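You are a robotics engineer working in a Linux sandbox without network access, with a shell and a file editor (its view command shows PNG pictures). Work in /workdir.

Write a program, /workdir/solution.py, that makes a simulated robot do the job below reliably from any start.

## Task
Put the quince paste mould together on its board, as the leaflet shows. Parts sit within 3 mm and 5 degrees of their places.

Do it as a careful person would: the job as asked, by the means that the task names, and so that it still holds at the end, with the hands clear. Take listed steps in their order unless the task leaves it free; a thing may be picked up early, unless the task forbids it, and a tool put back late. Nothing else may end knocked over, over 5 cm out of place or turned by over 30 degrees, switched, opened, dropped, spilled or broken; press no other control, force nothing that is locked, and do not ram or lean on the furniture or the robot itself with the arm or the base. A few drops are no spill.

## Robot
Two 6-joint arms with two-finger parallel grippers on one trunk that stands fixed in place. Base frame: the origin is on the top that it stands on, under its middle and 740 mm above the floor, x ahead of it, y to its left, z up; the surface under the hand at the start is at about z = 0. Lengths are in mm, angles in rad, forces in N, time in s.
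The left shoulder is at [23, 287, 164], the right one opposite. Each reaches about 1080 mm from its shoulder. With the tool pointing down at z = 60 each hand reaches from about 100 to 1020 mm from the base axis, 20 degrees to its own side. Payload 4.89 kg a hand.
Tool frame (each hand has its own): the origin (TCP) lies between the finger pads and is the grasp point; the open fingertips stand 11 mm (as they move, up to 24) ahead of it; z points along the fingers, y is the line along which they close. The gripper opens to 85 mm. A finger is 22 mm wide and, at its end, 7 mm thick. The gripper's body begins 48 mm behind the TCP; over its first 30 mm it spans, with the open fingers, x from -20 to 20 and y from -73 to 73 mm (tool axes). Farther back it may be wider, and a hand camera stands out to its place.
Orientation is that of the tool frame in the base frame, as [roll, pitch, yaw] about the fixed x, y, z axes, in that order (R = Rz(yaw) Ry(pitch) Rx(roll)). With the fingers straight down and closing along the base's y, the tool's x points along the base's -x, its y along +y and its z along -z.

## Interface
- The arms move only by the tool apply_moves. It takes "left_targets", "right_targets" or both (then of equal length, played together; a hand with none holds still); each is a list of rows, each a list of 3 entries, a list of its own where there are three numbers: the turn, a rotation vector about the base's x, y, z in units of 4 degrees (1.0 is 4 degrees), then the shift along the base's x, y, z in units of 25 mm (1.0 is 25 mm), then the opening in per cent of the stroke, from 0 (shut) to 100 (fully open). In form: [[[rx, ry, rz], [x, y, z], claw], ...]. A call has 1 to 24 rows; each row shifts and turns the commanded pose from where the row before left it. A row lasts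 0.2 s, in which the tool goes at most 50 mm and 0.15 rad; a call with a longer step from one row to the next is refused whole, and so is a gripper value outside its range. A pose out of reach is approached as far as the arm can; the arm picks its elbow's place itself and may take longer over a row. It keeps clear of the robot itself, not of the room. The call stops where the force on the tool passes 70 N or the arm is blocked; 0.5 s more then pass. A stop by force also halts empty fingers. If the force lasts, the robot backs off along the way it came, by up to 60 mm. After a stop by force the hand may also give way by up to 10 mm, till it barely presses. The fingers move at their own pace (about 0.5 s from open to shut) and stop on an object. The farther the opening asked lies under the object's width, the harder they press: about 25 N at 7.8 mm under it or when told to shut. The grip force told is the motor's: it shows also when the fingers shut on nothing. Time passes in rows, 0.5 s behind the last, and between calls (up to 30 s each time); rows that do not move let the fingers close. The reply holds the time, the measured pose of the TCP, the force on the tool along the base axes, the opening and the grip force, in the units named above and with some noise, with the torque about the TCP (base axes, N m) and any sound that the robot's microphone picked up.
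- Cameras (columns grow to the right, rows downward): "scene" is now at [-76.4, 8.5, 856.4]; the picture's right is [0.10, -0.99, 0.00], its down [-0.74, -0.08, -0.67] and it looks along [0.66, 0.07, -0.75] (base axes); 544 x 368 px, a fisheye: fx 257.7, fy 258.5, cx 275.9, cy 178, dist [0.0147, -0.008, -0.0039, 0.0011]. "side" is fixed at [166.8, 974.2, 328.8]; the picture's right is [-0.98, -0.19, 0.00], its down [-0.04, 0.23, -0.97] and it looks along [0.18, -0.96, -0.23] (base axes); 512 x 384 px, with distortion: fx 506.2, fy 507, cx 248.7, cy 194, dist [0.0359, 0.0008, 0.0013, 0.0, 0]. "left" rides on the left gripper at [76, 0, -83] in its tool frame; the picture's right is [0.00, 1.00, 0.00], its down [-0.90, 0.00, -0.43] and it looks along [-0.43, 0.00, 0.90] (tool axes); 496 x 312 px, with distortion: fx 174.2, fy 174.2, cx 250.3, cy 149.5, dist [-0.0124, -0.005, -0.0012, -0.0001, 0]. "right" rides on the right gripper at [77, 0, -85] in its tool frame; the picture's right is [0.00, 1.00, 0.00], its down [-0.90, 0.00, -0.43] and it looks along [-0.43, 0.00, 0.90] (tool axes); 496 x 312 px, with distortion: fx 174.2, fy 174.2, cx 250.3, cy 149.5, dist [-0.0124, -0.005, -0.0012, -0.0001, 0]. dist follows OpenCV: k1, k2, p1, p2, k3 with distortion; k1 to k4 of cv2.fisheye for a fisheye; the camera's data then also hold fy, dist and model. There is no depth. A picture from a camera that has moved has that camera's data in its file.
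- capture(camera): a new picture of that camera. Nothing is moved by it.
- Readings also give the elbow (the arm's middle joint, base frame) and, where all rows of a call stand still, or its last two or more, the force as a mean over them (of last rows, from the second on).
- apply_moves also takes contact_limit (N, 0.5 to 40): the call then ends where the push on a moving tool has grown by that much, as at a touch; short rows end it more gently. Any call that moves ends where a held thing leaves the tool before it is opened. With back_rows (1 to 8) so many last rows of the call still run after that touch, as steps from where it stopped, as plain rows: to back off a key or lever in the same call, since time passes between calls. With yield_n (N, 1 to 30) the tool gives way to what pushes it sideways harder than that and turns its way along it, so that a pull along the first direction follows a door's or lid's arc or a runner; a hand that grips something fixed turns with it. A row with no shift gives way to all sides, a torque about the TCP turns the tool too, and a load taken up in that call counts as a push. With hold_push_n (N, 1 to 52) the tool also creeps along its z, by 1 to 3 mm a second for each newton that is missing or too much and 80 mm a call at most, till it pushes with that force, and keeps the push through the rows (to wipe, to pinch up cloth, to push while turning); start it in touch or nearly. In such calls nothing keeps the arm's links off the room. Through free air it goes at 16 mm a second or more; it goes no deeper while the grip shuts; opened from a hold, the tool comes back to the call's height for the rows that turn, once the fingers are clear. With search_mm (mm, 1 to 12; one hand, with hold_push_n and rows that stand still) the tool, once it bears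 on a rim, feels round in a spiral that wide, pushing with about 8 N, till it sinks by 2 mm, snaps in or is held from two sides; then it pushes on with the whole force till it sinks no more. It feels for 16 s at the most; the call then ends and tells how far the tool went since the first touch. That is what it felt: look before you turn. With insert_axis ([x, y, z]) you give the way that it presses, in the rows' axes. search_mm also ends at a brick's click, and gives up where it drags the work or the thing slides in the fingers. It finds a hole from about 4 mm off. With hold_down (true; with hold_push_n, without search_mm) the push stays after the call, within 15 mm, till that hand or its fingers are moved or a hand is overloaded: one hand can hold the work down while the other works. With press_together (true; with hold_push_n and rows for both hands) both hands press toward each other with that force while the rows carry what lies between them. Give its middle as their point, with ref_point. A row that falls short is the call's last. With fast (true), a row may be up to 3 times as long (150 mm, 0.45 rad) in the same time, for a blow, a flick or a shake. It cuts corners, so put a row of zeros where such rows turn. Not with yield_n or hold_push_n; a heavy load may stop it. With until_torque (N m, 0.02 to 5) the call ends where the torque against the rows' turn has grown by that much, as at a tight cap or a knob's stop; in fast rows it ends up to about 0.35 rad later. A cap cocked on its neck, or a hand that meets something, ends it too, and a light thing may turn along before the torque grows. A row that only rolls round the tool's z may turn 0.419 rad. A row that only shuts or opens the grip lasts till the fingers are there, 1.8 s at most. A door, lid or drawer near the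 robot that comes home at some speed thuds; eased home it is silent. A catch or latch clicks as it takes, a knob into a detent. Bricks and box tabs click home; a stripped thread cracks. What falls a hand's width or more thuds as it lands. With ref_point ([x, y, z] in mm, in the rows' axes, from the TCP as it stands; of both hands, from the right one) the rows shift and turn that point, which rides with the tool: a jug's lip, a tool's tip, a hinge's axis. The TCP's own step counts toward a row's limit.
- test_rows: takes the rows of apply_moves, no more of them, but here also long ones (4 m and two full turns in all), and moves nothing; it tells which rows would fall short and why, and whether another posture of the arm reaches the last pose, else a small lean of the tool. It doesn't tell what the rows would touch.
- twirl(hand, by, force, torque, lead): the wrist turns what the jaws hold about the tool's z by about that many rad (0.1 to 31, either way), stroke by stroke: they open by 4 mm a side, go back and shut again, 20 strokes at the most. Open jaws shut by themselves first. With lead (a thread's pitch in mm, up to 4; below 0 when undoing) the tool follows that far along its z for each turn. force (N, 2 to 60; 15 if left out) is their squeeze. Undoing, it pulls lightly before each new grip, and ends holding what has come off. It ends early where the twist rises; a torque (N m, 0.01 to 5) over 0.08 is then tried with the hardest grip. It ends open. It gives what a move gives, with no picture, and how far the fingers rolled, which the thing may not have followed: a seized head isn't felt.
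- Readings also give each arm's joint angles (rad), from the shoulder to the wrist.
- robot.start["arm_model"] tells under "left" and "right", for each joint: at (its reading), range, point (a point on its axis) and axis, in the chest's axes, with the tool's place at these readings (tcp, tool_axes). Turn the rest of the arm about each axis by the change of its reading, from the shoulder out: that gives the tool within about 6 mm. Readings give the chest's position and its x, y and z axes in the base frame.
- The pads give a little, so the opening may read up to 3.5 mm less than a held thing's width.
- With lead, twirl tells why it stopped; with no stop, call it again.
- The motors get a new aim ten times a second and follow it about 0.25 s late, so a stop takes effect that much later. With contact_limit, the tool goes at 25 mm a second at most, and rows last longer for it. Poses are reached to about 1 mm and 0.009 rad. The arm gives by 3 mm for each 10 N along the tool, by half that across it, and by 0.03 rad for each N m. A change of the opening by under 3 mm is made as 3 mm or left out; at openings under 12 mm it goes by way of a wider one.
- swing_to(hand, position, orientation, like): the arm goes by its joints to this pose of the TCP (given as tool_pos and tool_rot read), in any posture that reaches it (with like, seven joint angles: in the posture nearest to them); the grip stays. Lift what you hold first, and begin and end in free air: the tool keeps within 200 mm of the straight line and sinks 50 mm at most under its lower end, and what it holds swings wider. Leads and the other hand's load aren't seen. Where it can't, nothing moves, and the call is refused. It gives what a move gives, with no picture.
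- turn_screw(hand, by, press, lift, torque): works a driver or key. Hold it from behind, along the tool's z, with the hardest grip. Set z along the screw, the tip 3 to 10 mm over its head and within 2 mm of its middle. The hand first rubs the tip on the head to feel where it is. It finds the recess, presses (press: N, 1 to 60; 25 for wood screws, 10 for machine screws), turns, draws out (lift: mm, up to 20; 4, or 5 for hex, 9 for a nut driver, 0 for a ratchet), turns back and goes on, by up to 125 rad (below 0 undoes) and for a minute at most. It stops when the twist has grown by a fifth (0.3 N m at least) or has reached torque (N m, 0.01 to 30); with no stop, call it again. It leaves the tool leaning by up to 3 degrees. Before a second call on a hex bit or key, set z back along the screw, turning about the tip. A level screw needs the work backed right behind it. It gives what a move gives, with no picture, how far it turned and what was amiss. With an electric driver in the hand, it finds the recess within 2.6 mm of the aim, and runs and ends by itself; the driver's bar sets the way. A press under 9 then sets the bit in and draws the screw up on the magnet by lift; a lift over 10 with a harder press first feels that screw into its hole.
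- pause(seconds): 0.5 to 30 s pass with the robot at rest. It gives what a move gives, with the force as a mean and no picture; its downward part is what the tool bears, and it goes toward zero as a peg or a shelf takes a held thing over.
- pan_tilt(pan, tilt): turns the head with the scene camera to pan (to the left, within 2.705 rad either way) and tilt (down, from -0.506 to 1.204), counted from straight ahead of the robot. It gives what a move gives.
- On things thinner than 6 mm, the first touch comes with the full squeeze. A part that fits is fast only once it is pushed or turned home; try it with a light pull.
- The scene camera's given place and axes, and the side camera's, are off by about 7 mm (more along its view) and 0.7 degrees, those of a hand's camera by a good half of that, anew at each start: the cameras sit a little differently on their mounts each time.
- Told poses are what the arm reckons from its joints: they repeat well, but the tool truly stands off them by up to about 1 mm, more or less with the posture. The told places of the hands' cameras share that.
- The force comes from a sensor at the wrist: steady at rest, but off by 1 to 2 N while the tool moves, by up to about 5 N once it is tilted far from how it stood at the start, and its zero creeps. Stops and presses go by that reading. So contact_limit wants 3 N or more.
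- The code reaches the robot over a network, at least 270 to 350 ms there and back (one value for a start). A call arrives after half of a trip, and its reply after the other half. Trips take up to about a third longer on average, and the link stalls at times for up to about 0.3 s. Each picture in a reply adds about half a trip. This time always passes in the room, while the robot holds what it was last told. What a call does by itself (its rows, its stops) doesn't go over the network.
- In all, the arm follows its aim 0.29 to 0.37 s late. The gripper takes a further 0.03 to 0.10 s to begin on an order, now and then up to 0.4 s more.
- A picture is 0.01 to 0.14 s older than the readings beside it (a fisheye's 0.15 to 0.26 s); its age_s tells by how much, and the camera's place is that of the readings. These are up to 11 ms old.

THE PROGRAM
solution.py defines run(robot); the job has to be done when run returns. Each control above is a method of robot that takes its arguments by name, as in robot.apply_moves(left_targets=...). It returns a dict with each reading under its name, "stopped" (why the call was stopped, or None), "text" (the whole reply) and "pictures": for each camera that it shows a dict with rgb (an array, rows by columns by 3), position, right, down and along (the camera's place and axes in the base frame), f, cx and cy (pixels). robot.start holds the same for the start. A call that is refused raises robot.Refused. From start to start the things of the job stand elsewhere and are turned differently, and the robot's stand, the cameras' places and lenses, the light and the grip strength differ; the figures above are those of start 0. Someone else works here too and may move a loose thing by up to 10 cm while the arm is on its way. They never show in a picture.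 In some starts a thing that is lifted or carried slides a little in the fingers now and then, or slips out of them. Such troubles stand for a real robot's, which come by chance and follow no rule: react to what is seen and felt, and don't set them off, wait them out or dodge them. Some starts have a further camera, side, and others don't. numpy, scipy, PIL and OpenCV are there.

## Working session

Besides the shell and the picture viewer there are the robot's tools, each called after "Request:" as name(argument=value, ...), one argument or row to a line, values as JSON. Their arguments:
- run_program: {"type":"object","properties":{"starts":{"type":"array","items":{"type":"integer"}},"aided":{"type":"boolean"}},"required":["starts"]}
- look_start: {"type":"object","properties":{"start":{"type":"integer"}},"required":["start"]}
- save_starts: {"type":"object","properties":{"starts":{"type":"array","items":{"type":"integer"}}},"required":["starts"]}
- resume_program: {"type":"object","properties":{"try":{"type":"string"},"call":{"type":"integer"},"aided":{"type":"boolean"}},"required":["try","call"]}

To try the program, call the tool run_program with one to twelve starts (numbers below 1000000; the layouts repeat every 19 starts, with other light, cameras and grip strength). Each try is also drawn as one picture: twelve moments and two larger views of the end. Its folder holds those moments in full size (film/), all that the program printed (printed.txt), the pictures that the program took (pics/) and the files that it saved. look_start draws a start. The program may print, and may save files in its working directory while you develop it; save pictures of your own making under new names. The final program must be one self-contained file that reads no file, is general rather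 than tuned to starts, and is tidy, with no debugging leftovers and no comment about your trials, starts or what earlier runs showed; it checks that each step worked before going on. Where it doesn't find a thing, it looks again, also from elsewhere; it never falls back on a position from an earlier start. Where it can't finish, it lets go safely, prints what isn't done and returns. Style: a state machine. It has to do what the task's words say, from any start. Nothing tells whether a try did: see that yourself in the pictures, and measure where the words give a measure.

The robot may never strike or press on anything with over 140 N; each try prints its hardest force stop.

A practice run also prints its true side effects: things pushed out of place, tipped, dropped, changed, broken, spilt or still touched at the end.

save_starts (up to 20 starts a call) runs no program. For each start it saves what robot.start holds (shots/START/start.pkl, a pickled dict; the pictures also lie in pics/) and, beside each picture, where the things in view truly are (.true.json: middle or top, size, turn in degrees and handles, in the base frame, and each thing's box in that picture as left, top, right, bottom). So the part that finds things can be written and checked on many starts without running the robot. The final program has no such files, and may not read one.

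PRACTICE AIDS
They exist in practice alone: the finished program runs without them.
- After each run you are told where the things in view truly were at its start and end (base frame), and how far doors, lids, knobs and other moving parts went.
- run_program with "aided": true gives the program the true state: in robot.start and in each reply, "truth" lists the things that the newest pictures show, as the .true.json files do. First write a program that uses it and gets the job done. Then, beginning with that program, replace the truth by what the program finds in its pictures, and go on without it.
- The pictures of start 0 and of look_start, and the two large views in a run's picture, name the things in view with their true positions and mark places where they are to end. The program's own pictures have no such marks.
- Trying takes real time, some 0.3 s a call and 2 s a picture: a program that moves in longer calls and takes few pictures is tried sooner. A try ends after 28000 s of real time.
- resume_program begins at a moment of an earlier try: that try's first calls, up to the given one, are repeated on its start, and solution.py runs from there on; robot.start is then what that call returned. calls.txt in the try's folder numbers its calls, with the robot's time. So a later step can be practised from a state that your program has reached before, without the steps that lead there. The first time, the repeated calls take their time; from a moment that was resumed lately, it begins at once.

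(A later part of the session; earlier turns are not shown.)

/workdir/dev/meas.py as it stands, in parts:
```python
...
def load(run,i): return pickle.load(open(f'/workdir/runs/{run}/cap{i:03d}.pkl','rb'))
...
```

View /workdir/v/a.png

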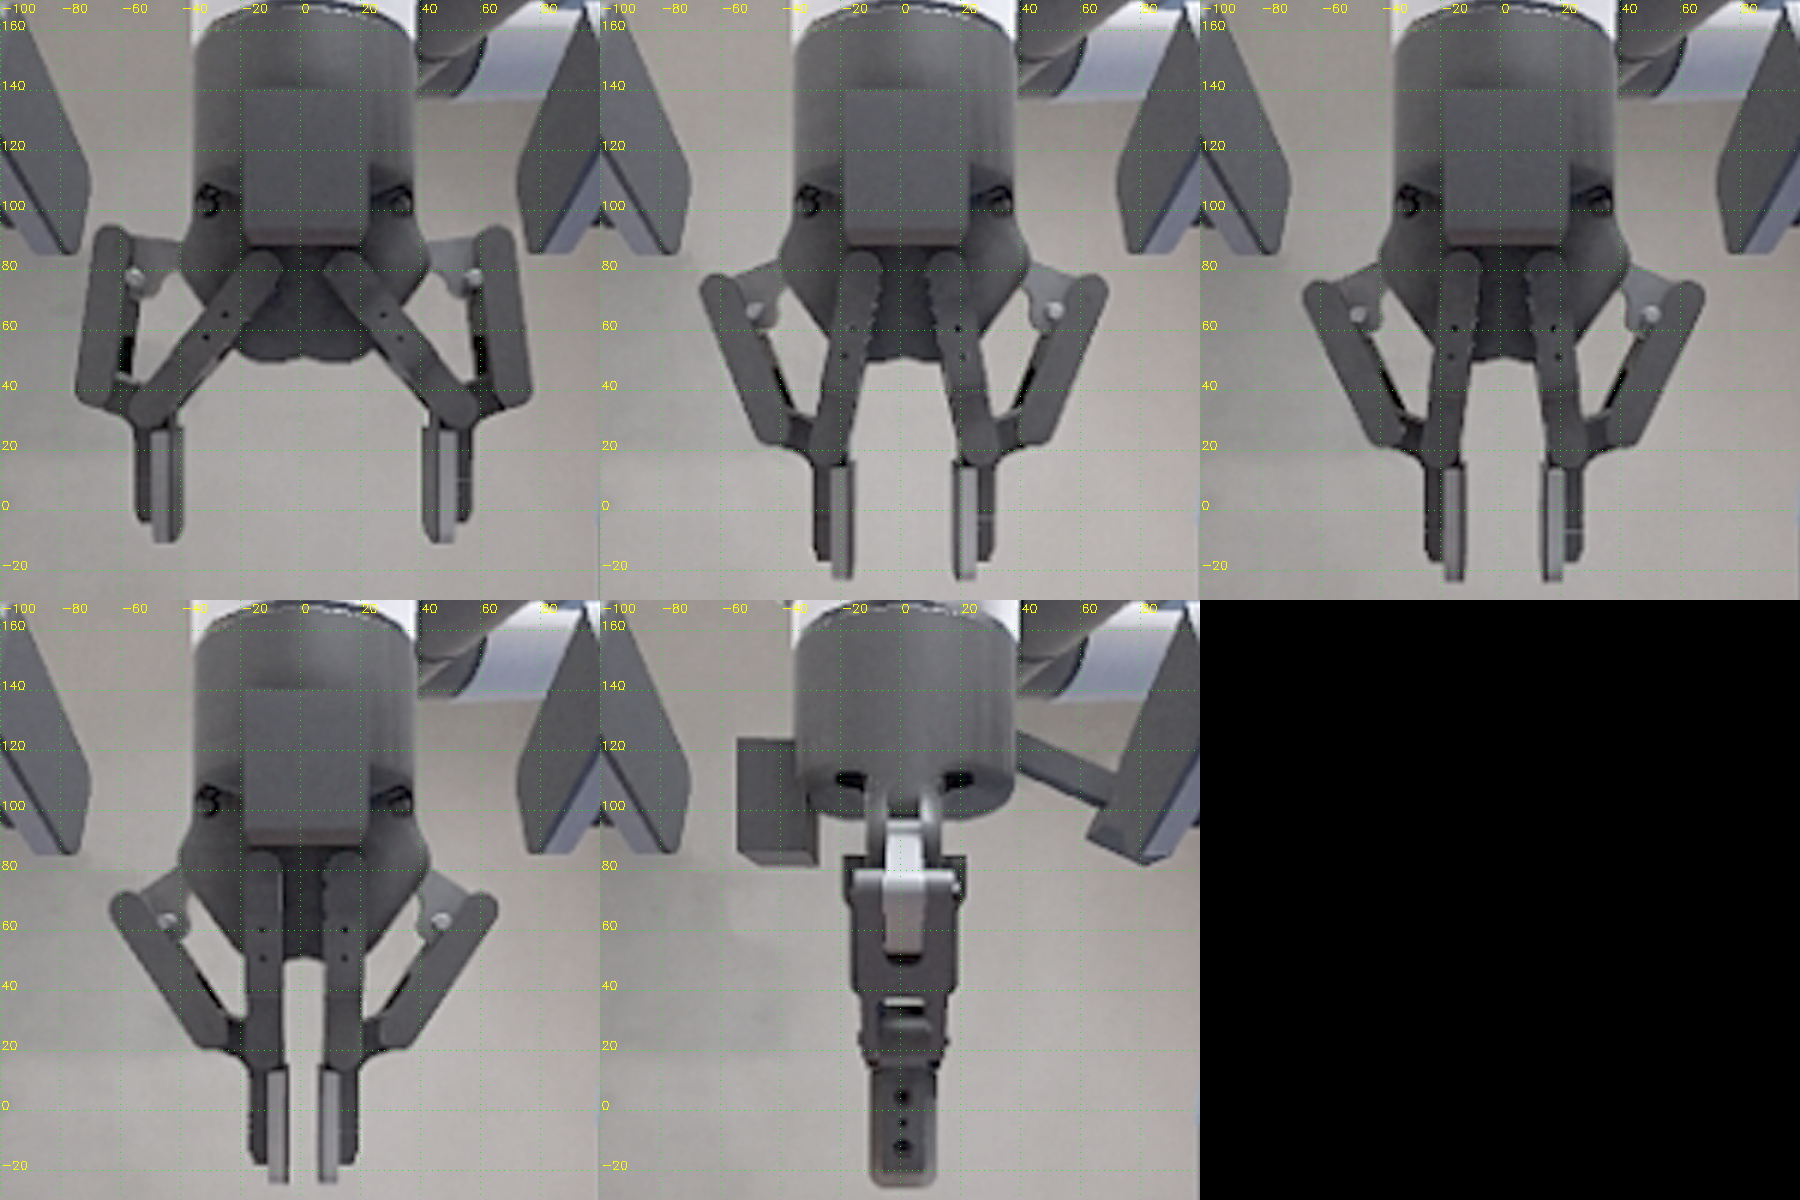

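```bash
mkdir -p /workdir/dev/old && cd /workdir/dev && mv e[1-8]*.py base.py old/ 
cat > m0_head.py <<'E'
import itertools
from dataclasses import dataclass

import cv2
import numpy as np
from scipy.spatial.transform import Rotation
E
cat > m1_geom.py <<'E'


# ---------------------------------------------------------------- geometry

def wrap(angle):
    return (angle + np.pi) % (2 * np.pi) - np.pi


def turn(vector):
    return Rotation.from_rotvec(vector).as_matrix()


def turn_of(matrix):
    return Rotation.from_matrix(matrix).as_rotvec()


def frame(position=(0, 0, 0), rotation=None):
    pose = np.eye(4)
    pose[:3, 3] = position
    if rotation is not None:
        pose[:3, :3] = rotation
    return pose


def upright(x, y, z, yaw):
    return frame((x, y, z), turn([0, 0, yaw]))


def yaw_of(pose):
    return np.arctan2(pose[1, 0], pose[0, 0])


def apply(pose, points):
    return points @ pose[:3, :3].T + pose[:3, 3]


def raised(pose, by):
    return frame((0, 0, by)) @ pose


def at_height(pose, z):
    return raised(pose, z - pose[2, 3])


def gap_between(a, b):
    """Distance and angle from one pose to another."""
    return (np.linalg.norm(a[:3, 3] - b[:3, 3]),
            np.linalg.norm(turn_of(a[:3, :3].T @ b[:3, :3])))


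inverse = np.linalg.inv
HALF_TURN = upright(0, 0, 0, np.pi)
FINGERS_DOWN = frame(rotation=np.diag([-1.0, 1.0, -1.0]))
E
cat > a2_parts.py <<'E'


# ---------------------------------------------------------------- the kit
SIZE = dict(board=(300, 136, 34), side=(260, 12, 70), wall=(80, 8, 61), bar=(128, 14, 42),
            lid=(176, 95, 38), leaflet=(420, 193, 265), long_rack=(200, 104, 26), short_rack=(70, 140, 26))
GRIP_HEIGHT = dict(side=60, wall=54, bar=44, lid=42)
GRIP_WIDTH = dict(side=12, wall=8, bar=14, lid=16)
ENTRY = dict(side=14, wall=62, bar=24, lid=6)
PLACES = [('side', upright(0, 41.5, 20, 0)), ('side', upright(0, -41.5, 20, np.pi)),
          ('wall', upright(0, 0, 28, np.pi / 2)), ('wall', upright(80, 0, 28, np.pi / 2)), ('wall', upright(-80, 0, 28, np.pi / 2)),
          ('bar', upright(112, 0, 66, np.pi / 2)), ('bar', upright(-112, 0, 66, np.pi / 2)),
          ('lid', upright(0, 0, 84, 0))]


@dataclass(eq=False)
class Thing:
    kind: str
    pose: np.ndarray

    def distance(self, points):
        local = apply(inverse(self.pose), points)
        length, width, height = SIZE[self.kind]
        beyond = np.abs(local - (0, 0, height / 2)) - np.array([length, width, height]) / 2
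        distance = np.linalg.norm(np.maximum(beyond, 0), axis=-1) + np.minimum(beyond.max(-1), 0)
        if self.kind == 'leaflet':
            distance = np.maximum(distance, local @ (0, -0.89, 0.45) - 0.89 * width / 2)
        return distance
E
cat > m4_arm.py <<'E'


# ---------------------------------------------------------------- the arms

class Hitch(Exception):
    """A step did not go as planned."""


class Slipped(Hitch):
    """The part has left the fingers."""


class Link:
    """Calls the robot and keeps its newest readings."""

    def __init__(self, robot):
        self.robot = robot
        self.readings = dict(robot.start)

    def call(self, name, **arguments):
        try:
            reply = getattr(self.robot, name)(**arguments)
        except self.robot.Refused as refusal:
            raise Hitch(f'{name} was refused: {refusal}') from None
        self.readings.update(reply)
        return reply


class Arm:
    STROKE = 85.0
    MAX_ROWS = 24
    MAX_ROW_TURN = 0.145
    MAX_TWIST = np.radians(166)

    def __init__(self, link, name):
        self.link, self.name = link, name
        self.side = 1 if name == 'left' else -1
        model = link.readings['arm_model'][name]
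        self.base = np.array(model['point'][0][:2])
        self.offset = abs((np.array(model['tcp']) - model['point'][0]) @ model['axis'][1])
        self.aim = self.pose
        self.opening = self.STROKE
        self.mount = None
        self.parked = False
        self.ready_pose = self.from_polar(0, 220, 520, 0)
        self.park_pose = self.from_polar(-self.side * np.radians(65), 200, 700, 0)

    def reading(self, name):
        return self.link.readings[f'{self.name}_{name}']

    @property
    def pose(self):
        rotation = Rotation.from_euler('xyz', self.reading('tool_rot'))
        return frame(self.reading('tool_pos'), rotation.as_matrix())

    def polar(self, pose):
        """A pose as the arm's heading, its reach, the height and the wrist's twist."""
        x, y = pose[:2, 3] - self.base
        distance = max(np.hypot(x, y), self.offset + 1)
        heading = wrap(np.arctan2(y, x) + self.side * np.arcsin(self.offset / distance))
        return np.array([heading, np.sqrt(distance ** 2 - self.offset ** 2), pose[2, 3],
                         wrap(yaw_of(pose @ FINGERS_DOWN) - heading)])

    def from_polar(self, heading, reach, z, twist):
        return (upright(*self.base, z, heading) @ upright(reach, -self.side * self.offset, 0, twist)
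                @ FINGERS_DOWN)

    def arc(self, start, end):
        """Poses from start to end that swing round the arm's base and never wind the wrist up."""
        a, b = self.polar(start), self.polar(end)
        lean_a = turn_of((inverse(self.from_polar(*a)) @ start)[:3, :3])
        lean_b = turn_of((inverse(self.from_polar(*b)) @ end)[:3, :3])
        heading, reach, z, twist = b - a
        length = np.linalg.norm([heading * (max(a[1], b[1]) + 50), reach, z])
        angle = abs(heading + twist) + np.linalg.norm(lean_b - lean_a)
        count = int(np.ceil(max(length / 36, angle / 0.14, 1)))
        return [self.from_polar(*(a + (b - a) * share))
                @ frame(rotation=turn(lean_a + (lean_b - lean_a) * share))
                for share in np.arange(1, count) / count] + [end]

    def row(self, start, end, share=1.0):
        rotation = np.degrees(turn_of(end[:3, :3] @ start[:3, :3].T)) / 4
        shift = (end[:3, 3] - start[:3, 3]) / 25
        return [(rotation * share).tolist(), (shift * share).tolist(),
                100 * self.opening / self.STROKE]

    def send(self, rows, **options):
        """Plays rows and returns why they were stopped, or None."""
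        self.parked = False
        for first in range(0, len(rows), self.MAX_ROWS):
            targets = {f'{self.name}_targets': rows[first:first + self.MAX_ROWS]}
            stopped = self.link.call('apply_moves', **targets, **options)['stopped']
            if stopped:
                self.aim = self.pose
                if 'left the tool' in stopped:
                    raise Slipped(stopped)
                return stopped
        return None

    def play(self, path, step=45, **options):
        rows = []
        for pose in path:
            distance, angle = gap_between(self.aim, pose)
            count = int(np.ceil(max(distance / step, angle / self.MAX_ROW_TURN, 1)))
            rows += [self.row(self.aim, pose, 1 / count)] * count
            self.aim = pose
        return self.send(rows, **options)

    def go(self, path, step=45):
        """Moves through free air and makes sure that the hand has arrived."""
        stopped = self.play(path, step)
        goal = self.aim
        if not stopped and gap_between(self.pose, goal)[0] > 3:
            self.aim = self.pose
            stopped = self.play([goal], step)
        if stopped or gap_between(self.pose, goal)[0] > 3:
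            raise Hitch(stopped or f'the {self.name} hand fell short')

    def feel(self, goal, force):
        """Moves slowly to the goal; tells whether something was touched on the way."""
        return self.play([goal], step=5, contact_limit=force) is not None

    def set_opening(self, opening):
        self.opening = min(opening, self.STROKE)
        self.play([self.aim])

    def reaches(self, path):
        picks = np.unique(np.linspace(0, len(path) - 1, self.MAX_ROWS).round().astype(int))
        poses = [self.aim] + [path[pick] for pick in picks]
        rows = [self.row(a, b) for a, b in zip(poses, poses[1:])]
        reply = self.link.call('test_rows', **{f'{self.name}_targets': rows})
        return 'every row is in reach' in reply['text']
E
cat > m5_plan.py <<'E'


# ---------------------------------------------------------------- keeping clear

def shell(stations, spacing=8.0):
    """Points on a body given by its cross-sections: (z, x from, x to, half width in y)."""
    stations = np.array(stations, float)
    points = []
    for a, b in zip(stations, stations[1:]):
        for z, x0, x1, half in np.linspace(a, b, int(np.abs(b - a).max() / spacing) + 2):
            for x in np.linspace(x0, x1, int((x1 - x0) / spacing) + 2):
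                points += [(x, -half, z), (x, half, z)]
            for y in np.linspace(-half, half, int(2 * half / spacing) + 2):
                points += [(x0, y, z), (x1, y, z)]
    return np.array(points)


def hand_shell(opening):
    half = opening / 2
    tips = np.interp(opening, (0, 35, 60, 85), (24, 23, 19, 11))
    flare = np.interp(opening, (0, 35, 85), (64, 70, 77))
    fingers = shell([(tips, -11, 11, half + 7), (tips - 6, -11, 11, half + 14),
                     (tips - 39, -11, 11, half + 14), (tips - 45, -16, 16, half + 33),
                     (tips - 89, -20, 20, flare), (tips - 101, -20, 20, flare)])
    wrist = shell([(-80, -58, 102, 24), (-170, -58, 102, 40)], spacing=16)
    flange = shell([(-170, -45, 45, 45), (-290, -45, 45, 45)], spacing=24)
    return np.vstack([fingers, wrist, flange])


def part_shell(kind):
    length, width, height = SIZE[kind]
    return shell([(z, -length / 2, length / 2, width / 2) for z in (0, height)], spacing=12)


class Room:
    """Tells how far a hand and its load stay from the things and from the robot's own body."""
    POST_RADIUS = 60
    BASE_RADIUS, BASE_TOP = 76, 240
    SHOULDER_RADIUS, SHOULDER_OFFSET, SHOULDER_HEIGHT = 80, 138, 164

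    def __init__(self, arms, things):
        self.arms, self.things = arms, things

    def clearance(self, arm, path, points):
        poses = np.array(path)
        cloud = np.einsum('nij,kj->nki', poses[:, :3, :3], points) + poses[:, None, :3, 3]
        gaps = [thing.distance(cloud) for thing in self.things]
        gaps.append(np.linalg.norm(cloud[..., :2], axis=-1) - self.POST_RADIUS)
        for body in self.arms:
            gaps.append(np.maximum(np.linalg.norm(cloud[..., :2] - body.base, axis=-1) - self.BASE_RADIUS,
                                   cloud[..., 2] - self.BASE_TOP))
            shoulders = [apply(upright(*body.base, self.SHOULDER_HEIGHT, body.polar(pose)[0]),
                               np.array([0, -body.side * self.SHOULDER_OFFSET, 0]))
                         for pose in (path if body is arm else [body.aim])]
            gaps.append(np.linalg.norm(cloud - np.array(shoulders)[:, None], axis=-1) - self.SHOULDER_RADIUS)
        return min(gap.min() for gap in gaps)

    def route(self, arm, goal, points, hub):
        """The lowest clear way to the goal that the arm can follow."""
        start = arm.aim
        needed = min(15, self.clearance(arm, [start, goal], points) - 1)
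        low = max(start[2, 3], goal[2, 3])
        for level, detour in itertools.product((low, max(low, 270), max(low, 400)), (None, start, goal)):
            corners = [start, at_height(start, level), at_height(goal, level), goal]
            if detour is not None:
                heading, reach = arm.polar(frame((*hub, 0)))[:2]
                corners.insert(2, arm.from_polar(heading, reach, level, arm.polar(detour)[3]))
            path = [pose for a, b in zip(corners, corners[1:]) if not np.allclose(a, b)
                    for pose in arm.arc(a, b)] or [goal]
            if self.clearance(arm, path, points) >= needed and arm.reaches(path):
                return path
        raise Hitch(f'the {arm.name} hand has no clear way')
E
cat > a6_job.py <<'E'

import pickle
NAMES={'mould side':'side','cross wall':'wall','dark tie bar':'bar','mould lid':'lid','mould board':'board','leaflet':'leaflet','long rack':'long_rack','short rack':'short_rack'}
HOVER=175
class Job:
    def __init__(s,robot):
        s.link=Link(robot); s.arms=[Arm(s.link,n) for n in ('left','right')]; s.n=0; s.things=[]; s.cal=set(); s.placed=[]
    def cap(s,c,tag):
        r=s.link.call('capture',camera=c); p=r['pictures'][c]
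        d=dict(p); d['tag']=tag; d['cam']=c; d['truth']=r.get('truth')
        for h in ('left','right'):
            for k in ('_tool_pos','_tool_rot','_width'): d[h+k]=s.link.readings[h+k]
        pickle.dump(d,open(f'cap{s.n:03d}.pkl','wb')); s.n+=1
        t=r['truth']; t=t['things'] if isinstance(t,dict) else t
        out=[]
        for x in t:
            if x['name'] in NAMES:
                th=Thing(NAMES[x['name']],upright(*x['centre'][:2],x['foot_top_z'][0],np.radians(x['yaw']))); th.tilt=x['tilt']; th.raw=x; out.append(th)
        return out
    def room(s,*skip): return Room(s.arms,[t for t in s.things if t not in skip])
    def travel(s,arm,goal,part=None,hold=None):
        if arm.parked: arm.go(arm.arc(arm.aim,arm.ready_pose)); arm.go(arm.arc(arm.aim,arm.from_polar(0,330,400,0)))
        pts=hand_shell(arm.opening if part is None else GRIP_WIDTH[part.kind])
        if part is not None: pts=np.vstack([pts,apply(hold,part_shell(part.kind))])
        arm.go(s.room(part).route(arm,goal,pts,s.board.pose[:2,3]))
    def park(s,arm):
        if arm.parked: return
        up=at_height(arm.aim,max(arm.aim[2,3],400)); h,r,z,t=arm.polar(up); mid=arm.from_polar(h,220,460,t)
        arm.go([up]+arm.arc(up,mid)+arm.arc(mid,arm.ready_pose)+arm.arc(arm.ready_pose,arm.park_pose)); arm.parked=True
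    def grasps(s,arm,part,place):
        k=part.kind; room=s.room(part); out=[]
        for slide,roll,pitch,flip,again in itertools.product((0,-18,18),(0,-9,9),(0,-20,20),(0,1),(0,1) if k!='side' else (0,)):
            if k in('lid',) and (roll or pitch or slide): continue
            if k!='bar' and roll: continue
            cost=abs(slide)/18+abs(roll)/6+abs(pitch)/10
            seat=upright(slide,0,GRIP_HEIGHT[k],np.pi*flip); lean=frame(rotation=turn([0,np.radians(pitch),0]))
            hold=inverse(seat@lean@FINGERS_DOWN)
            pick=part.pose@frame((0,0,30))@frame(rotation=turn([np.radians(roll),0,0]))@frame((0,0,-30))@inverse(hold)
            target=s.board.pose@place@(HALF_TURN if again else np.eye(4))
            put=target@inverse(hold)
            tw=[arm.polar(p)[3] for p in (pick,put)]
            if max(map(abs,tw))>arm.MAX_TWIST-.15: continue
            out.append((cost+.1*abs(tw[0]-tw[1])+.1*abs(tw[1]),pick,hold,target,(slide,roll,pitch,flip,again)))
        for cost,pick,hold,target,desc in sorted(out,key=lambda o:o[0]):
            put=target@inverse(hold)
            c1=room.clearance(arm,[raised(pick,h) for h in (0,20,40,80,120)],hand_shell(GRIP_WIDTH[k]+14))
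            c2=room.clearance(arm,[put,raised(put,40)],hand_shell(GRIP_WIDTH[k]+8))
            if c1<4 or c2<2: continue
            yield cost,pick,hold,target,desc+(round(c1),round(c2))
    def plan(s,arm,part,place,limit):
        for g in itertools.islice(s.grasps(arm,part,place),10):
            cost,pick,hold,target,desc=g
            if cost>limit: break
            put=target@inverse(hold)
            a,b=at_height(pick,HOVER),at_height(put,HOVER+20)
            lead=[arm.ready_pose] if arm.parked else []
            st=lead[0] if lead else arm.aim
            if arm.reaches(lead+arm.arc(st,a)[::5]+[a,pick]) and arm.reaches(lead+arm.arc(st,b)[::5]+[b,put]): return g
    def calibrate(s,arm):
        if arm in s.cal: return
        s.cal.add(arm); arm.set_opening(85)
        h=arm.polar(s.board.pose)[0]; y0=yaw_of(s.board.pose)
        yaws=sorted([wrap(y0+k*np.pi/2-h) for k in range(4)])
        for i,t in enumerate(yaws):
            t=np.clip(t,-2.7,2.7)
            along=abs(np.cos(t+h-y0))>.7
            s.travel(arm,upright(*s.board.pose[:2,3],230 if along else 150,t+h)@frame((30,0,0))@FINGERS_DOWN); s.cap(arm.name,'cal')
    def update(s,part,seen,rad=130):
        c=[t for t in seen if t.kind==part.kind]
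        if not c: print('not seen',part.kind); return False
        t=min(c,key=lambda t:np.linalg.norm(t.pose[:2,3]-part.pose[:2,3]))
        d,a=gap_between(t.pose,part.pose)
        if d>1.5 or a>.03 or t.tilt>1: print('MOVED',part.kind,round(d),round(np.degrees(a)),t.raw)
        part.pose=t.pose; return d<1.5 and a<.03
    def run(s):
        for a in s.arms: s.park(a)
        s.link.call('pan_tilt',pan=0,tilt=1.2)
        s.things=s.cap('scene','survey'); s.board=next(t for t in s.things if t.kind=='board')
        arm=s.arms[0]
        for kind,place in PLACES:
            for attempt in range(4):
                parts=[t for t in s.things if t.kind==kind and t not in s.placed]
                part=min(parts,key=lambda t:np.linalg.norm(t.pose[:2,3]-s.board.pose[:2,3]))
                own=s.arms[0 if part.pose[1,3]>0 else 1]; other=s.arms[1 if part.pose[1,3]>0 else 0]
                first=[a for a in s.arms if not a.parked] or [own]
                order=[first[0],other if first[0] is own else own]
                g=None
                for limit,arm in itertools.product((1,3,9),order):
                    for o in s.arms:
                        if o is not arm: s.park(o)
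                    g=s.plan(arm,part,place,limit)
                    if g: break
                if not g: print('NO GRASP',kind,part.pose[:2,3]); return
                cost,pick,hold,target,desc=g
                s.calibrate(arm)
                arm.opening=GRIP_WIDTH[kind]+14
                s.travel(arm,at_height(pick,HOVER))
                if not s.update(part,s.cap(arm.name,'look '+kind)): continue
                arm.go([raised(pick,SIZE[kind][2]-GRIP_HEIGHT[kind]+36)])
                if not s.update(part,s.cap(arm.name,'near '+kind)):
                    arm.go([at_height(pick,HOVER)]); continue
                break
            if arm.feel(pick,6): print('TOUCH at pick',kind,arm.pose[2,3]); return
            arm.set_opening(0); w=arm.reading('width')
            s.cap(arm.name,'grip '+kind)
            def inhand(tag):
                seen=[t for t in s.cap(arm.name,tag+' '+kind) if t.kind==kind]
                e=arm.pose@hold
                if not seen: return None
                t=min(seen,key=lambda t:np.linalg.norm(t.pose[:3,3]-e[:3,3]))
                cen=apply(e,np.array([0,0,SIZE[kind][2]/2])); d=(np.array(t.raw['centre'])-cen)@e[:3,:3]
                if np.linalg.norm(d)>2 or t.tilt>1: print('  SLID',kind,tag,d.round(1),t.tilt,arm.reading('width'))
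                return d,t.tilt
            try:
                arm.go([raised(pick,20)],step=10)
                arm.go([at_height(arm.aim,120+GRIP_HEIGHT[kind])]); inhand('lifted')
                put=target@inverse(hold); top=at_height(put,max(120,target[2,3]+ENTRY[kind]+35)+GRIP_HEIGHT[kind])
                for side in (1,-1):
                    if kind in('side','lid'):
                        toward=-np.sign(put[0,1]) 
                        off=(-50*side,toward*(60 if kind=='side' else 90),0)
                    else: off=(-35-15*side,0,0)
                    goal=frame(top[:3,:3]@np.array(off)*(1,1,0))@top
                    try: s.travel(arm,goal,part,hold)
                    except Slipped: raise
                    except Hitch as e: print('  no sight',e); continue
                    inhand('sight')
                s.travel(arm,top,part,hold)
                arm.go([raised(put,ENTRY[kind]+8)]); r=inhand('hover')
                if r is not None and np.linalg.norm(r[0])>2:
                    hold=hold@frame(r[0]); put=target@inverse(hold); arm.go([raised(put,ENTRY[kind]+8)])
                jam=arm.feel(raised(put,3),12)
                if jam:
                    print('JAM',kind,(arm.pose[:3,3]-put[:3,3]).round(1)); s.cap(arm.name,'jam '+kind)
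                    r=s.link.call('apply_moves',**{arm.name+'_targets':[arm.row(put,put)]*3},hold_push_n=12,search_mm=3); arm.aim=arm.pose
                    print(r['text'][:300])
                else: arm.play([raised(put,-3)],step=5)
            except Slipped as e:
                print('SLIPPED',kind,arm.pose[:3,3].round(),s.link.readings['clock'],s.link.readings['text'][:400])
                s.link.call('pause',seconds=1)
                print([t.raw for t in s.cap(arm.name,'slip '+kind) if t.kind==kind]); s.park(arm); s.cap('scene','slip'); return
            print(kind,arm.name,desc,'w',w,'seat',(arm.pose[:3,3]-put[:3,3]).round(1),arm.reading('ft_force'))
            s.cap(arm.name,'in '+kind)
            arm.go([at_height(arm.aim,arm.pose[2,3])]); arm.set_opening(GRIP_WIDTH[kind]+8)
            part.pose=target; s.placed.append(part)
            arm.go([raised(arm.aim,45)]); arm.opening=85; arm.go([at_height(arm.aim,200)]); s.cap(arm.name,'done '+kind)
        for a in s.arms: s.park(a)
        s.cap('scene','end')
def run(robot):
    j=Job(robot)
    try: j.run()
    except Hitch as e:
        import traceback; traceback.print_exc(limit=-3); print('HITCH',e,j.link.readings['text'][:300])
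E
cat m0_head.py m1_geom.py a2_parts.py m4_arm.py m5_plan.py a6_job.py > ../solution.py; python3 -c "
import sys;sys.path.insert(0,'..');import solution"
python3 - <<'E'
import pickle
c=pickle.load(open('/workdir/runs/011_start6/cap002.pkl','rb')); print(c['truth'])
E
```

```text
[{'name': 'mould side', 'centre': [292.0, 346.0, 47.0], 'size': [260.0, 12.0, 70.0], 'yaw': -82.0, 'tilt': 0, 'foot_top_z': [12.0, 82.0]}, {'name': 'mould side', 'centre': [229.0, 337.0, 47.0], 'size': [260.0, 12.0, 70.0], 'yaw': 98.0, 'tilt': 0, 'foot_top_z': [12.0, 82.0]}, {'name': 'cross wall', 'centre': [195.0, -264.0, 43.0], 'size': [80.0, 8.0, 61.0], 'yaw': 5.0, 'tilt': 0, 'foot_top_z': [12.0, 73.0]}, {'name': 'cross wall', 'centre': [199.0, -314.0, 43.0], 'size': [80.0, 8.0, 61.0], 'yaw': 5.0, 'tilt': 0, 'foot_top_z': [12.0, 73.0]}, {'name': 'cross wall', 'centre': [204.0, -364.0, 43.0], 'size': [80.0, 8.0, 61.0], 'yaw': 5.0, 'tilt': 0, 'foot_top_z': [12.0, 73.0]}, {'name': 'dark tie bar', 'centre': [-34.0, -182.0, 21.0], 'size': [128.0, 14.0, 42.0], 'yaw': 124.0, 'tilt': 0, 'foot_top_z': [0.0, 42.0]}, {'name': 'dark tie bar', 'centre': [404.0, -315.0, 21.0], 'size': [128.0, 14.0, 42.0], 'yaw': -115.0, 'tilt': 0, 'foot_top_z': [0.0, 42.0]}, {'name': 'mould lid', 'centre': [464.0, 362.0, 19.0], 'size': [176.0, 95.0, 38.0], 'yaw': 165.0, 'tilt': 0, 'foot_top_z': [0.0, 38.0]}, {'name': 'leaflet', 'centre': [511.0, 40.0, 133.0], 'size': [420.0, 193.0, 265.0], 'yaw': -87.0, 'tilt': 0, 'foot_top_z': [0.0, 265.0]}, {'name': 'mould board', 'centre': [210.0, 0.0, 17.0], 'size': [300.0, 136.0, 34.0], 'yaw': -90.0, 'tilt': 0, 'foot_top_z': [0.0, 34.0]}, {'name': 'short rack', 'centre': [199.0, -314.0, 13.0], 'size': [70.0, 140.0, 26.0], 'yaw': 5.0, 'tilt': 0, 'foot_top_z': [0.0, 26.0]}, {'name': 'long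 rack', 'centre': [261.0, 342.0, 13.0], 'size': [200.0, 104.0, 26.0], 'yaw': -82.0, 'tilt': 0, 'foot_top_z': [0.0, 26.0]}]
```

Request:
run_program(
  starts=[9],
  aided=true,
)

```text
start 9: the program crashed; ended at 16 s after 5 calls; force stops 0; side effects: none; picture: runs/014_start9/film.png
truly, at the start (base frame, mm): mould side middle [410.0, 336.0, 47.0], turned -69.0 degrees; mould side middle [350.0, 313.0, 47.0], turned 111.0 degrees; cross wall middle [350.0, -243.0, 43.0], turned 1.0 degrees; cross wall middle [351.0, -293.0, 43.0], turned 1.0 degrees; cross wall middle [352.0, -343.0, 43.0], turned 1.0 degrees; dark tie bar middle [527.0, -197.0, 21.0], turned -125.0 degrees; dark tie bar middle [525.0, -378.0, 21.0], turned 133.0 degrees; mould lid middle [609.0, 349.0, 19.0], turned 37.0 degrees; leaflet middle [684.0, -50.0, 133.0], turned -90.0 degrees; short rack middle [351.0, -293.0, 13.0], turned 1.0 degrees; mould board middle [360.0, 0.0, 17.0], turned -90.0 degrees
truly, at the end (base frame, mm): mould side middle [410.0, 336.0, 47.0], turned -69.0 degrees; mould side middle [350.0, 313.0, 47.0], turned 111.0 degrees; cross wall middle [350.0, -243.0, 43.0], turned 1.0 degrees; cross wall middle [351.0, -293.0, 43.0], turned 1.0 degrees; cross wall middle [352.0, -343.0, 43.0], turned 1.0 degrees; dark tie bar middle [527.0, -197.0, 21.0], turned -125.0 degrees; dark tie bar middle [525.0, -378.0, 21.0], turned 133.0 degrees; mould lid middle [609.0, 349.0, 19.0], turned 37.0 degrees
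Traceback (most recent call last):
  File "solution.py", line 441, in run
    try: j.run()
         ~~~~~^^
  File "solution.py", line 368, in run
    s.things=s.cap('scene','survey'); s.board=next(t for t in s.things if t.kind=='board')
                                              ~~~~^^^^^^^^^^^^^^^^^^^^^^^^^^^^^^^^^^^^^^^^
StopIteration
```

```bash
cd /workdir/runs/014_start9; cat calls.txt | cut -c1-200; ls pics; python3 -c "
import pickle
c=pickle.load(open('cap000.pkl','rb')); print([t['name'] for t in c['truth']], c['left_tool_pos'], c['right_tool_pos'])"
```

```text
1 5.6 s apply_moves
2 7.9 s apply_moves
3 14.3 s apply_moves
4 15.8 s pan_tilt
5 16.1 s capture
000_left.json
000_left.png
000_right.json
000_right.png
000_scene.json
000_scene.png
000_side.json
000_side.png
007_scene.json
007_scene.png
['mould side', 'mould side', 'cross wall', 'cross wall', 'cross wall', 'dark tie bar', 'dark tie bar', 'mould lid'] [23.7, 182.3, 700.0] [22.8, -181.3, 700.0]
```

View /workdir/runs/014_start9/film.png

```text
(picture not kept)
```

```bash
cd /workdir/dev; python3 - <<'E'
s=open('a6_job.py').read()
s=s.replace("""        t=r['truth']; t=t['things']""","""        return s.parse(r['truth'])
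    def parse(s,t):
        t=t['things']""")
s=s.replace("""s.things=s.cap('scene','survey'); s.board""","""s.things=s.cap('scene','survey')
        def add(more):
            for t in more:
                if t.kind in ('board','leaflet','long_rack','short_rack') and not any(o.kind==t.kind for o in s.things): s.things.append(t)
        add(s.parse(s.link.robot.start['truth']))
        for pan,tilt in ((0,1.0),(.3,.9),(-.3,.9),(0,.7),(.15,1.1),(-.15,1.1)):
            s.link.call('pan_tilt',pan=pan,tilt=tilt); add(s.cap('scene','survey'))
            if sum(t.kind in('board','leaflet') for t in s.things)==2: break
        s.link.call('pan_tilt',pan=0,tilt=1.2)
        s.board""")
open('a6_job.py','w').write(s)
E
cat m0_head.py m1_geom.py a2_parts.py m4_arm.py m5_plan.py a6_job.py > ../solution.py
```

```text
(no output)
```

Request:
run_program(
  starts=[9],
  aided=true,
)

```text
start 9: the program ran to its end; ended at 23 s after 14 calls; force stops 0; side effects: none; picture: runs/015_start9/film.png
truly, at the start (base frame, mm): mould side middle [410.0, 336.0, 47.0], turned -69.0 degrees; mould side middle [350.0, 313.0, 47.0], turned 111.0 degrees; cross wall middle [350.0, -243.0, 43.0], turned 1.0 degrees; cross wall middle [351.0, -293.0, 43.0], turned 1.0 degrees; cross wall middle [352.0, -343.0, 43.0], turned 1.0 degrees; dark tie bar middle [527.0, -197.0, 21.0], turned -125.0 degrees; dark tie bar middle [525.0, -378.0, 21.0], turned 133.0 degrees; mould lid middle [609.0, 349.0, 19.0], turned 37.0 degrees; leaflet middle [684.0, -50.0, 133.0], turned -90.0 degrees; short rack middle [351.0, -293.0, 13.0], turned 1.0 degrees; mould board middle [360.0, 0.0, 17.0], turned -90.0 degrees
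truly, at the end (base frame, mm): mould side middle [410.0, 336.0, 47.0], turned -69.0 degrees; mould side middle [350.0, 313.0, 47.0], turned 111.0 degrees; cross wall middle [350.0, -243.0, 43.0], turned 1.0 degrees; cross wall middle [351.0, -293.0, 43.0], turned 1.0 degrees; cross wall middle [352.0, -343.0, 43.0], turned 1.0 degrees; dark tie bar middle [527.0, -197.0, 21.0], turned -125.0 degrees; dark tie bar middle [525.0, -378.0, 21.0], turned 133.0 degrees; mould lid middle [609.0, 349.0, 19.0], turned 37.0 degrees
Traceback (most recent call last):
  File "solution.py", line 359, in calibrate
    s.travel(arm,upright(*s.board.pose[:2,3],230 if along else 150,t+h)@frame((30,0,0))@FINGERS_DOWN); s.cap(arm.name,'cal')
    ~~~~~~~~^^^^^^^^^^^^^^^^^^^^^^^^^^^^^^^^^^^^^^^^^^^^^^^^^^^^^^^^^^^^^^^^^^^^^^^^^^^^^^^^^^^^^^^^^
  File "solution.py", line 317, in travel
    arm.go(s.room(part).route(arm,goal,pts,s.board.pose[:2,3]))
           ~~~~~~~~~~~~~~~~~~^^^^^^^^^^^^^^^^^^^^^^^^^^^^^^^^^
  File "solution.py", line 290, in route
    raise Hitch(f'the {arm.name} hand has no clear way')
<run_path>.Hitch: the left hand has no clear way
HITCH the left hand has no clear way left hand would fall short: row 6, 7, 8, 9, 10, 11, 12, 13 (row 6: joint 3 at its end (1 is at the shoulder); short by 7.0 mm and 0.035 rad; another posture of the arm reaches the last pose)
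```

```bash
cd /workdir/dev; python3 - <<'E'
s=open('m4_arm.py').read()
s=s.replace("""        self.parked = False
        self.ready_pose""","""        self.ready_pose""").replace("""        self.parked = False
        for first""","""        for first""")
s=s.replace("""    def polar(self, pose):""","""    @property
    def parked(self):
        return gap_between(self.aim, self.park_pose)[0] < 1

    def polar(self, pose):""")
open('m4_arm.py','w').write(s)
s=open('a6_job.py').read()
s=s.replace("; arm.parked=True","")
s=s.replace("arm.go(arm.arc(arm.aim,arm.ready_pose)); arm.go(arm.arc(arm.aim,arm.from_polar(0,330,400,0)))","arm.go(arm.arc(arm.aim,arm.ready_pose)+arm.arc(arm.ready_pose,arm.from_polar(0,330,400,0)))")
open('a6_job.py','w').write(s)
E
cat m0_head.py m1_geom.py a2_parts.py m4_arm.py m5_plan.py a6_job.py > ../solution.py
```

```text
(no output)
```

Request:
run_program(
  starts=[9],
  aided=true,
)

```text
start 9: the program ran to its end; ended at 420 s after 303 calls; force stops 0; side effects: none; picture: runs/016_start9/film.png
truly, at the start (base frame, mm): mould side middle [410.0, 336.0, 47.0], turned -69.0 degrees; mould side middle [350.0, 313.0, 47.0], turned 111.0 degrees; cross wall middle [350.0, -243.0, 43.0], turned 1.0 degrees; cross wall middle [351.0, -293.0, 43.0], turned 1.0 degrees; cross wall middle [352.0, -343.0, 43.0], turned 1.0 degrees; dark tie bar middle [527.0, -197.0, 21.0], turned -125.0 degrees; dark tie bar middle [525.0, -378.0, 21.0], turned 133.0 degrees; mould lid middle [609.0, 349.0, 19.0], turned 37.0 degrees; leaflet middle [684.0, -50.0, 133.0], turned -90.0 degrees; short rack middle [351.0, -293.0, 13.0], turned 1.0 degrees; mould board middle [360.0, 0.0, 17.0], turned -90.0 degrees
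truly, at the end (base frame, mm): mould side middle [319.0, 0.0, 55.0], turned 90.0 degrees; mould side middle [402.0, 1.0, 55.0], turned -90.0 degrees; cross wall middle [361.0, 0.0, 59.0], turned 0.0 degrees; cross wall middle [362.0, -79.0, 59.0], turned 0.0 degrees; cross wall middle [360.0, 81.0, 59.0], turned 0.0 degrees; dark tie bar middle [361.0, -111.0, 87.0], turned -180.0 degrees; dark tie bar middle [360.0, 113.0, 87.0], turned -180.0 degrees; mould lid middle [361.0, -1.0, 103.0], turned -90.0 degrees
  SLID side sight [ 1.4 -0.6 -1.6] 0 12.0
side left (0, 0, 0, 0, 0, 17, 23) w 12.0 seat [0.5 0.2 6.1] [-5.1, 5.6, 24.3]
side left (0, 0, 0, 1, 0, 73, 23) w 12.0 seat [ 0.5 -0.7  0.5] [-1.3, 2.1, 8.3]
wall left (0, 0, 0, 0, 0, 15, 24) w 8.1 seat [ 0.6 -1.  -0.2] [0.7, 0.0, 5.9]
wall left (0, 0, 0, 0, 0, 15, 24) w 8.1 seat [ 0.5 -1.  -0.7] [-0.7, 0.0, 6.6]
wall left (0, 0, 0, 0, 0, 17, 24) w 8.1 seat [ 0.5 -1.3 -0.8] [-2.0, 0.7, 10.4]
  SLID bar lifted [-0.5 -0.5  1.9] 0 14.1
bar left (0, 0, 0, 1, 1, 40, 5) w 14.1 seat [ 0.1 -1.1 -1.4] [-0.9, 1.1, 6.5]
JAM bar [ 0.4 -0.6 20.3]
clock: 351.5
left_tool_pos: [23.4, 181.3, 699.5]
left_tool_rot: [3.138, 0.004, 2.011]
left_ft_force: [0.5, 0.1, 0.4]
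left_mean force: [0.62, 0.0, 0.32]
left_moment: [0.0, 0.06, -0.01]
left_width: 85.2
left_grasp_force: 0.0
left_joint angles: [1.138, -0.147, 0.0, 0.574, 0.431, 1.574, 0.005]
left_elbo
bar right (0, 0, 0, 1, 1, 68, 5) w 14.1 seat [ 0.6  1.4 -0.2] [-2.1, -8.4, 8.1]
lid left (0, 0, 0, 0, 0, 111, 14) w 15.9 seat [ 1.1 -0.1  1.4] [-2.2, 5.8, 10.9]
```

View /workdir/runs/016_start9/film.png

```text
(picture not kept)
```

```bash
cd /workdir; du -sh runs/016_start9; df -h . | tail -1; ls runs/016_start9/pics | wc -l
```

```text
61M	runs/016_start9
/dev/vda        252G  1.7G   80G   3% /
176
```

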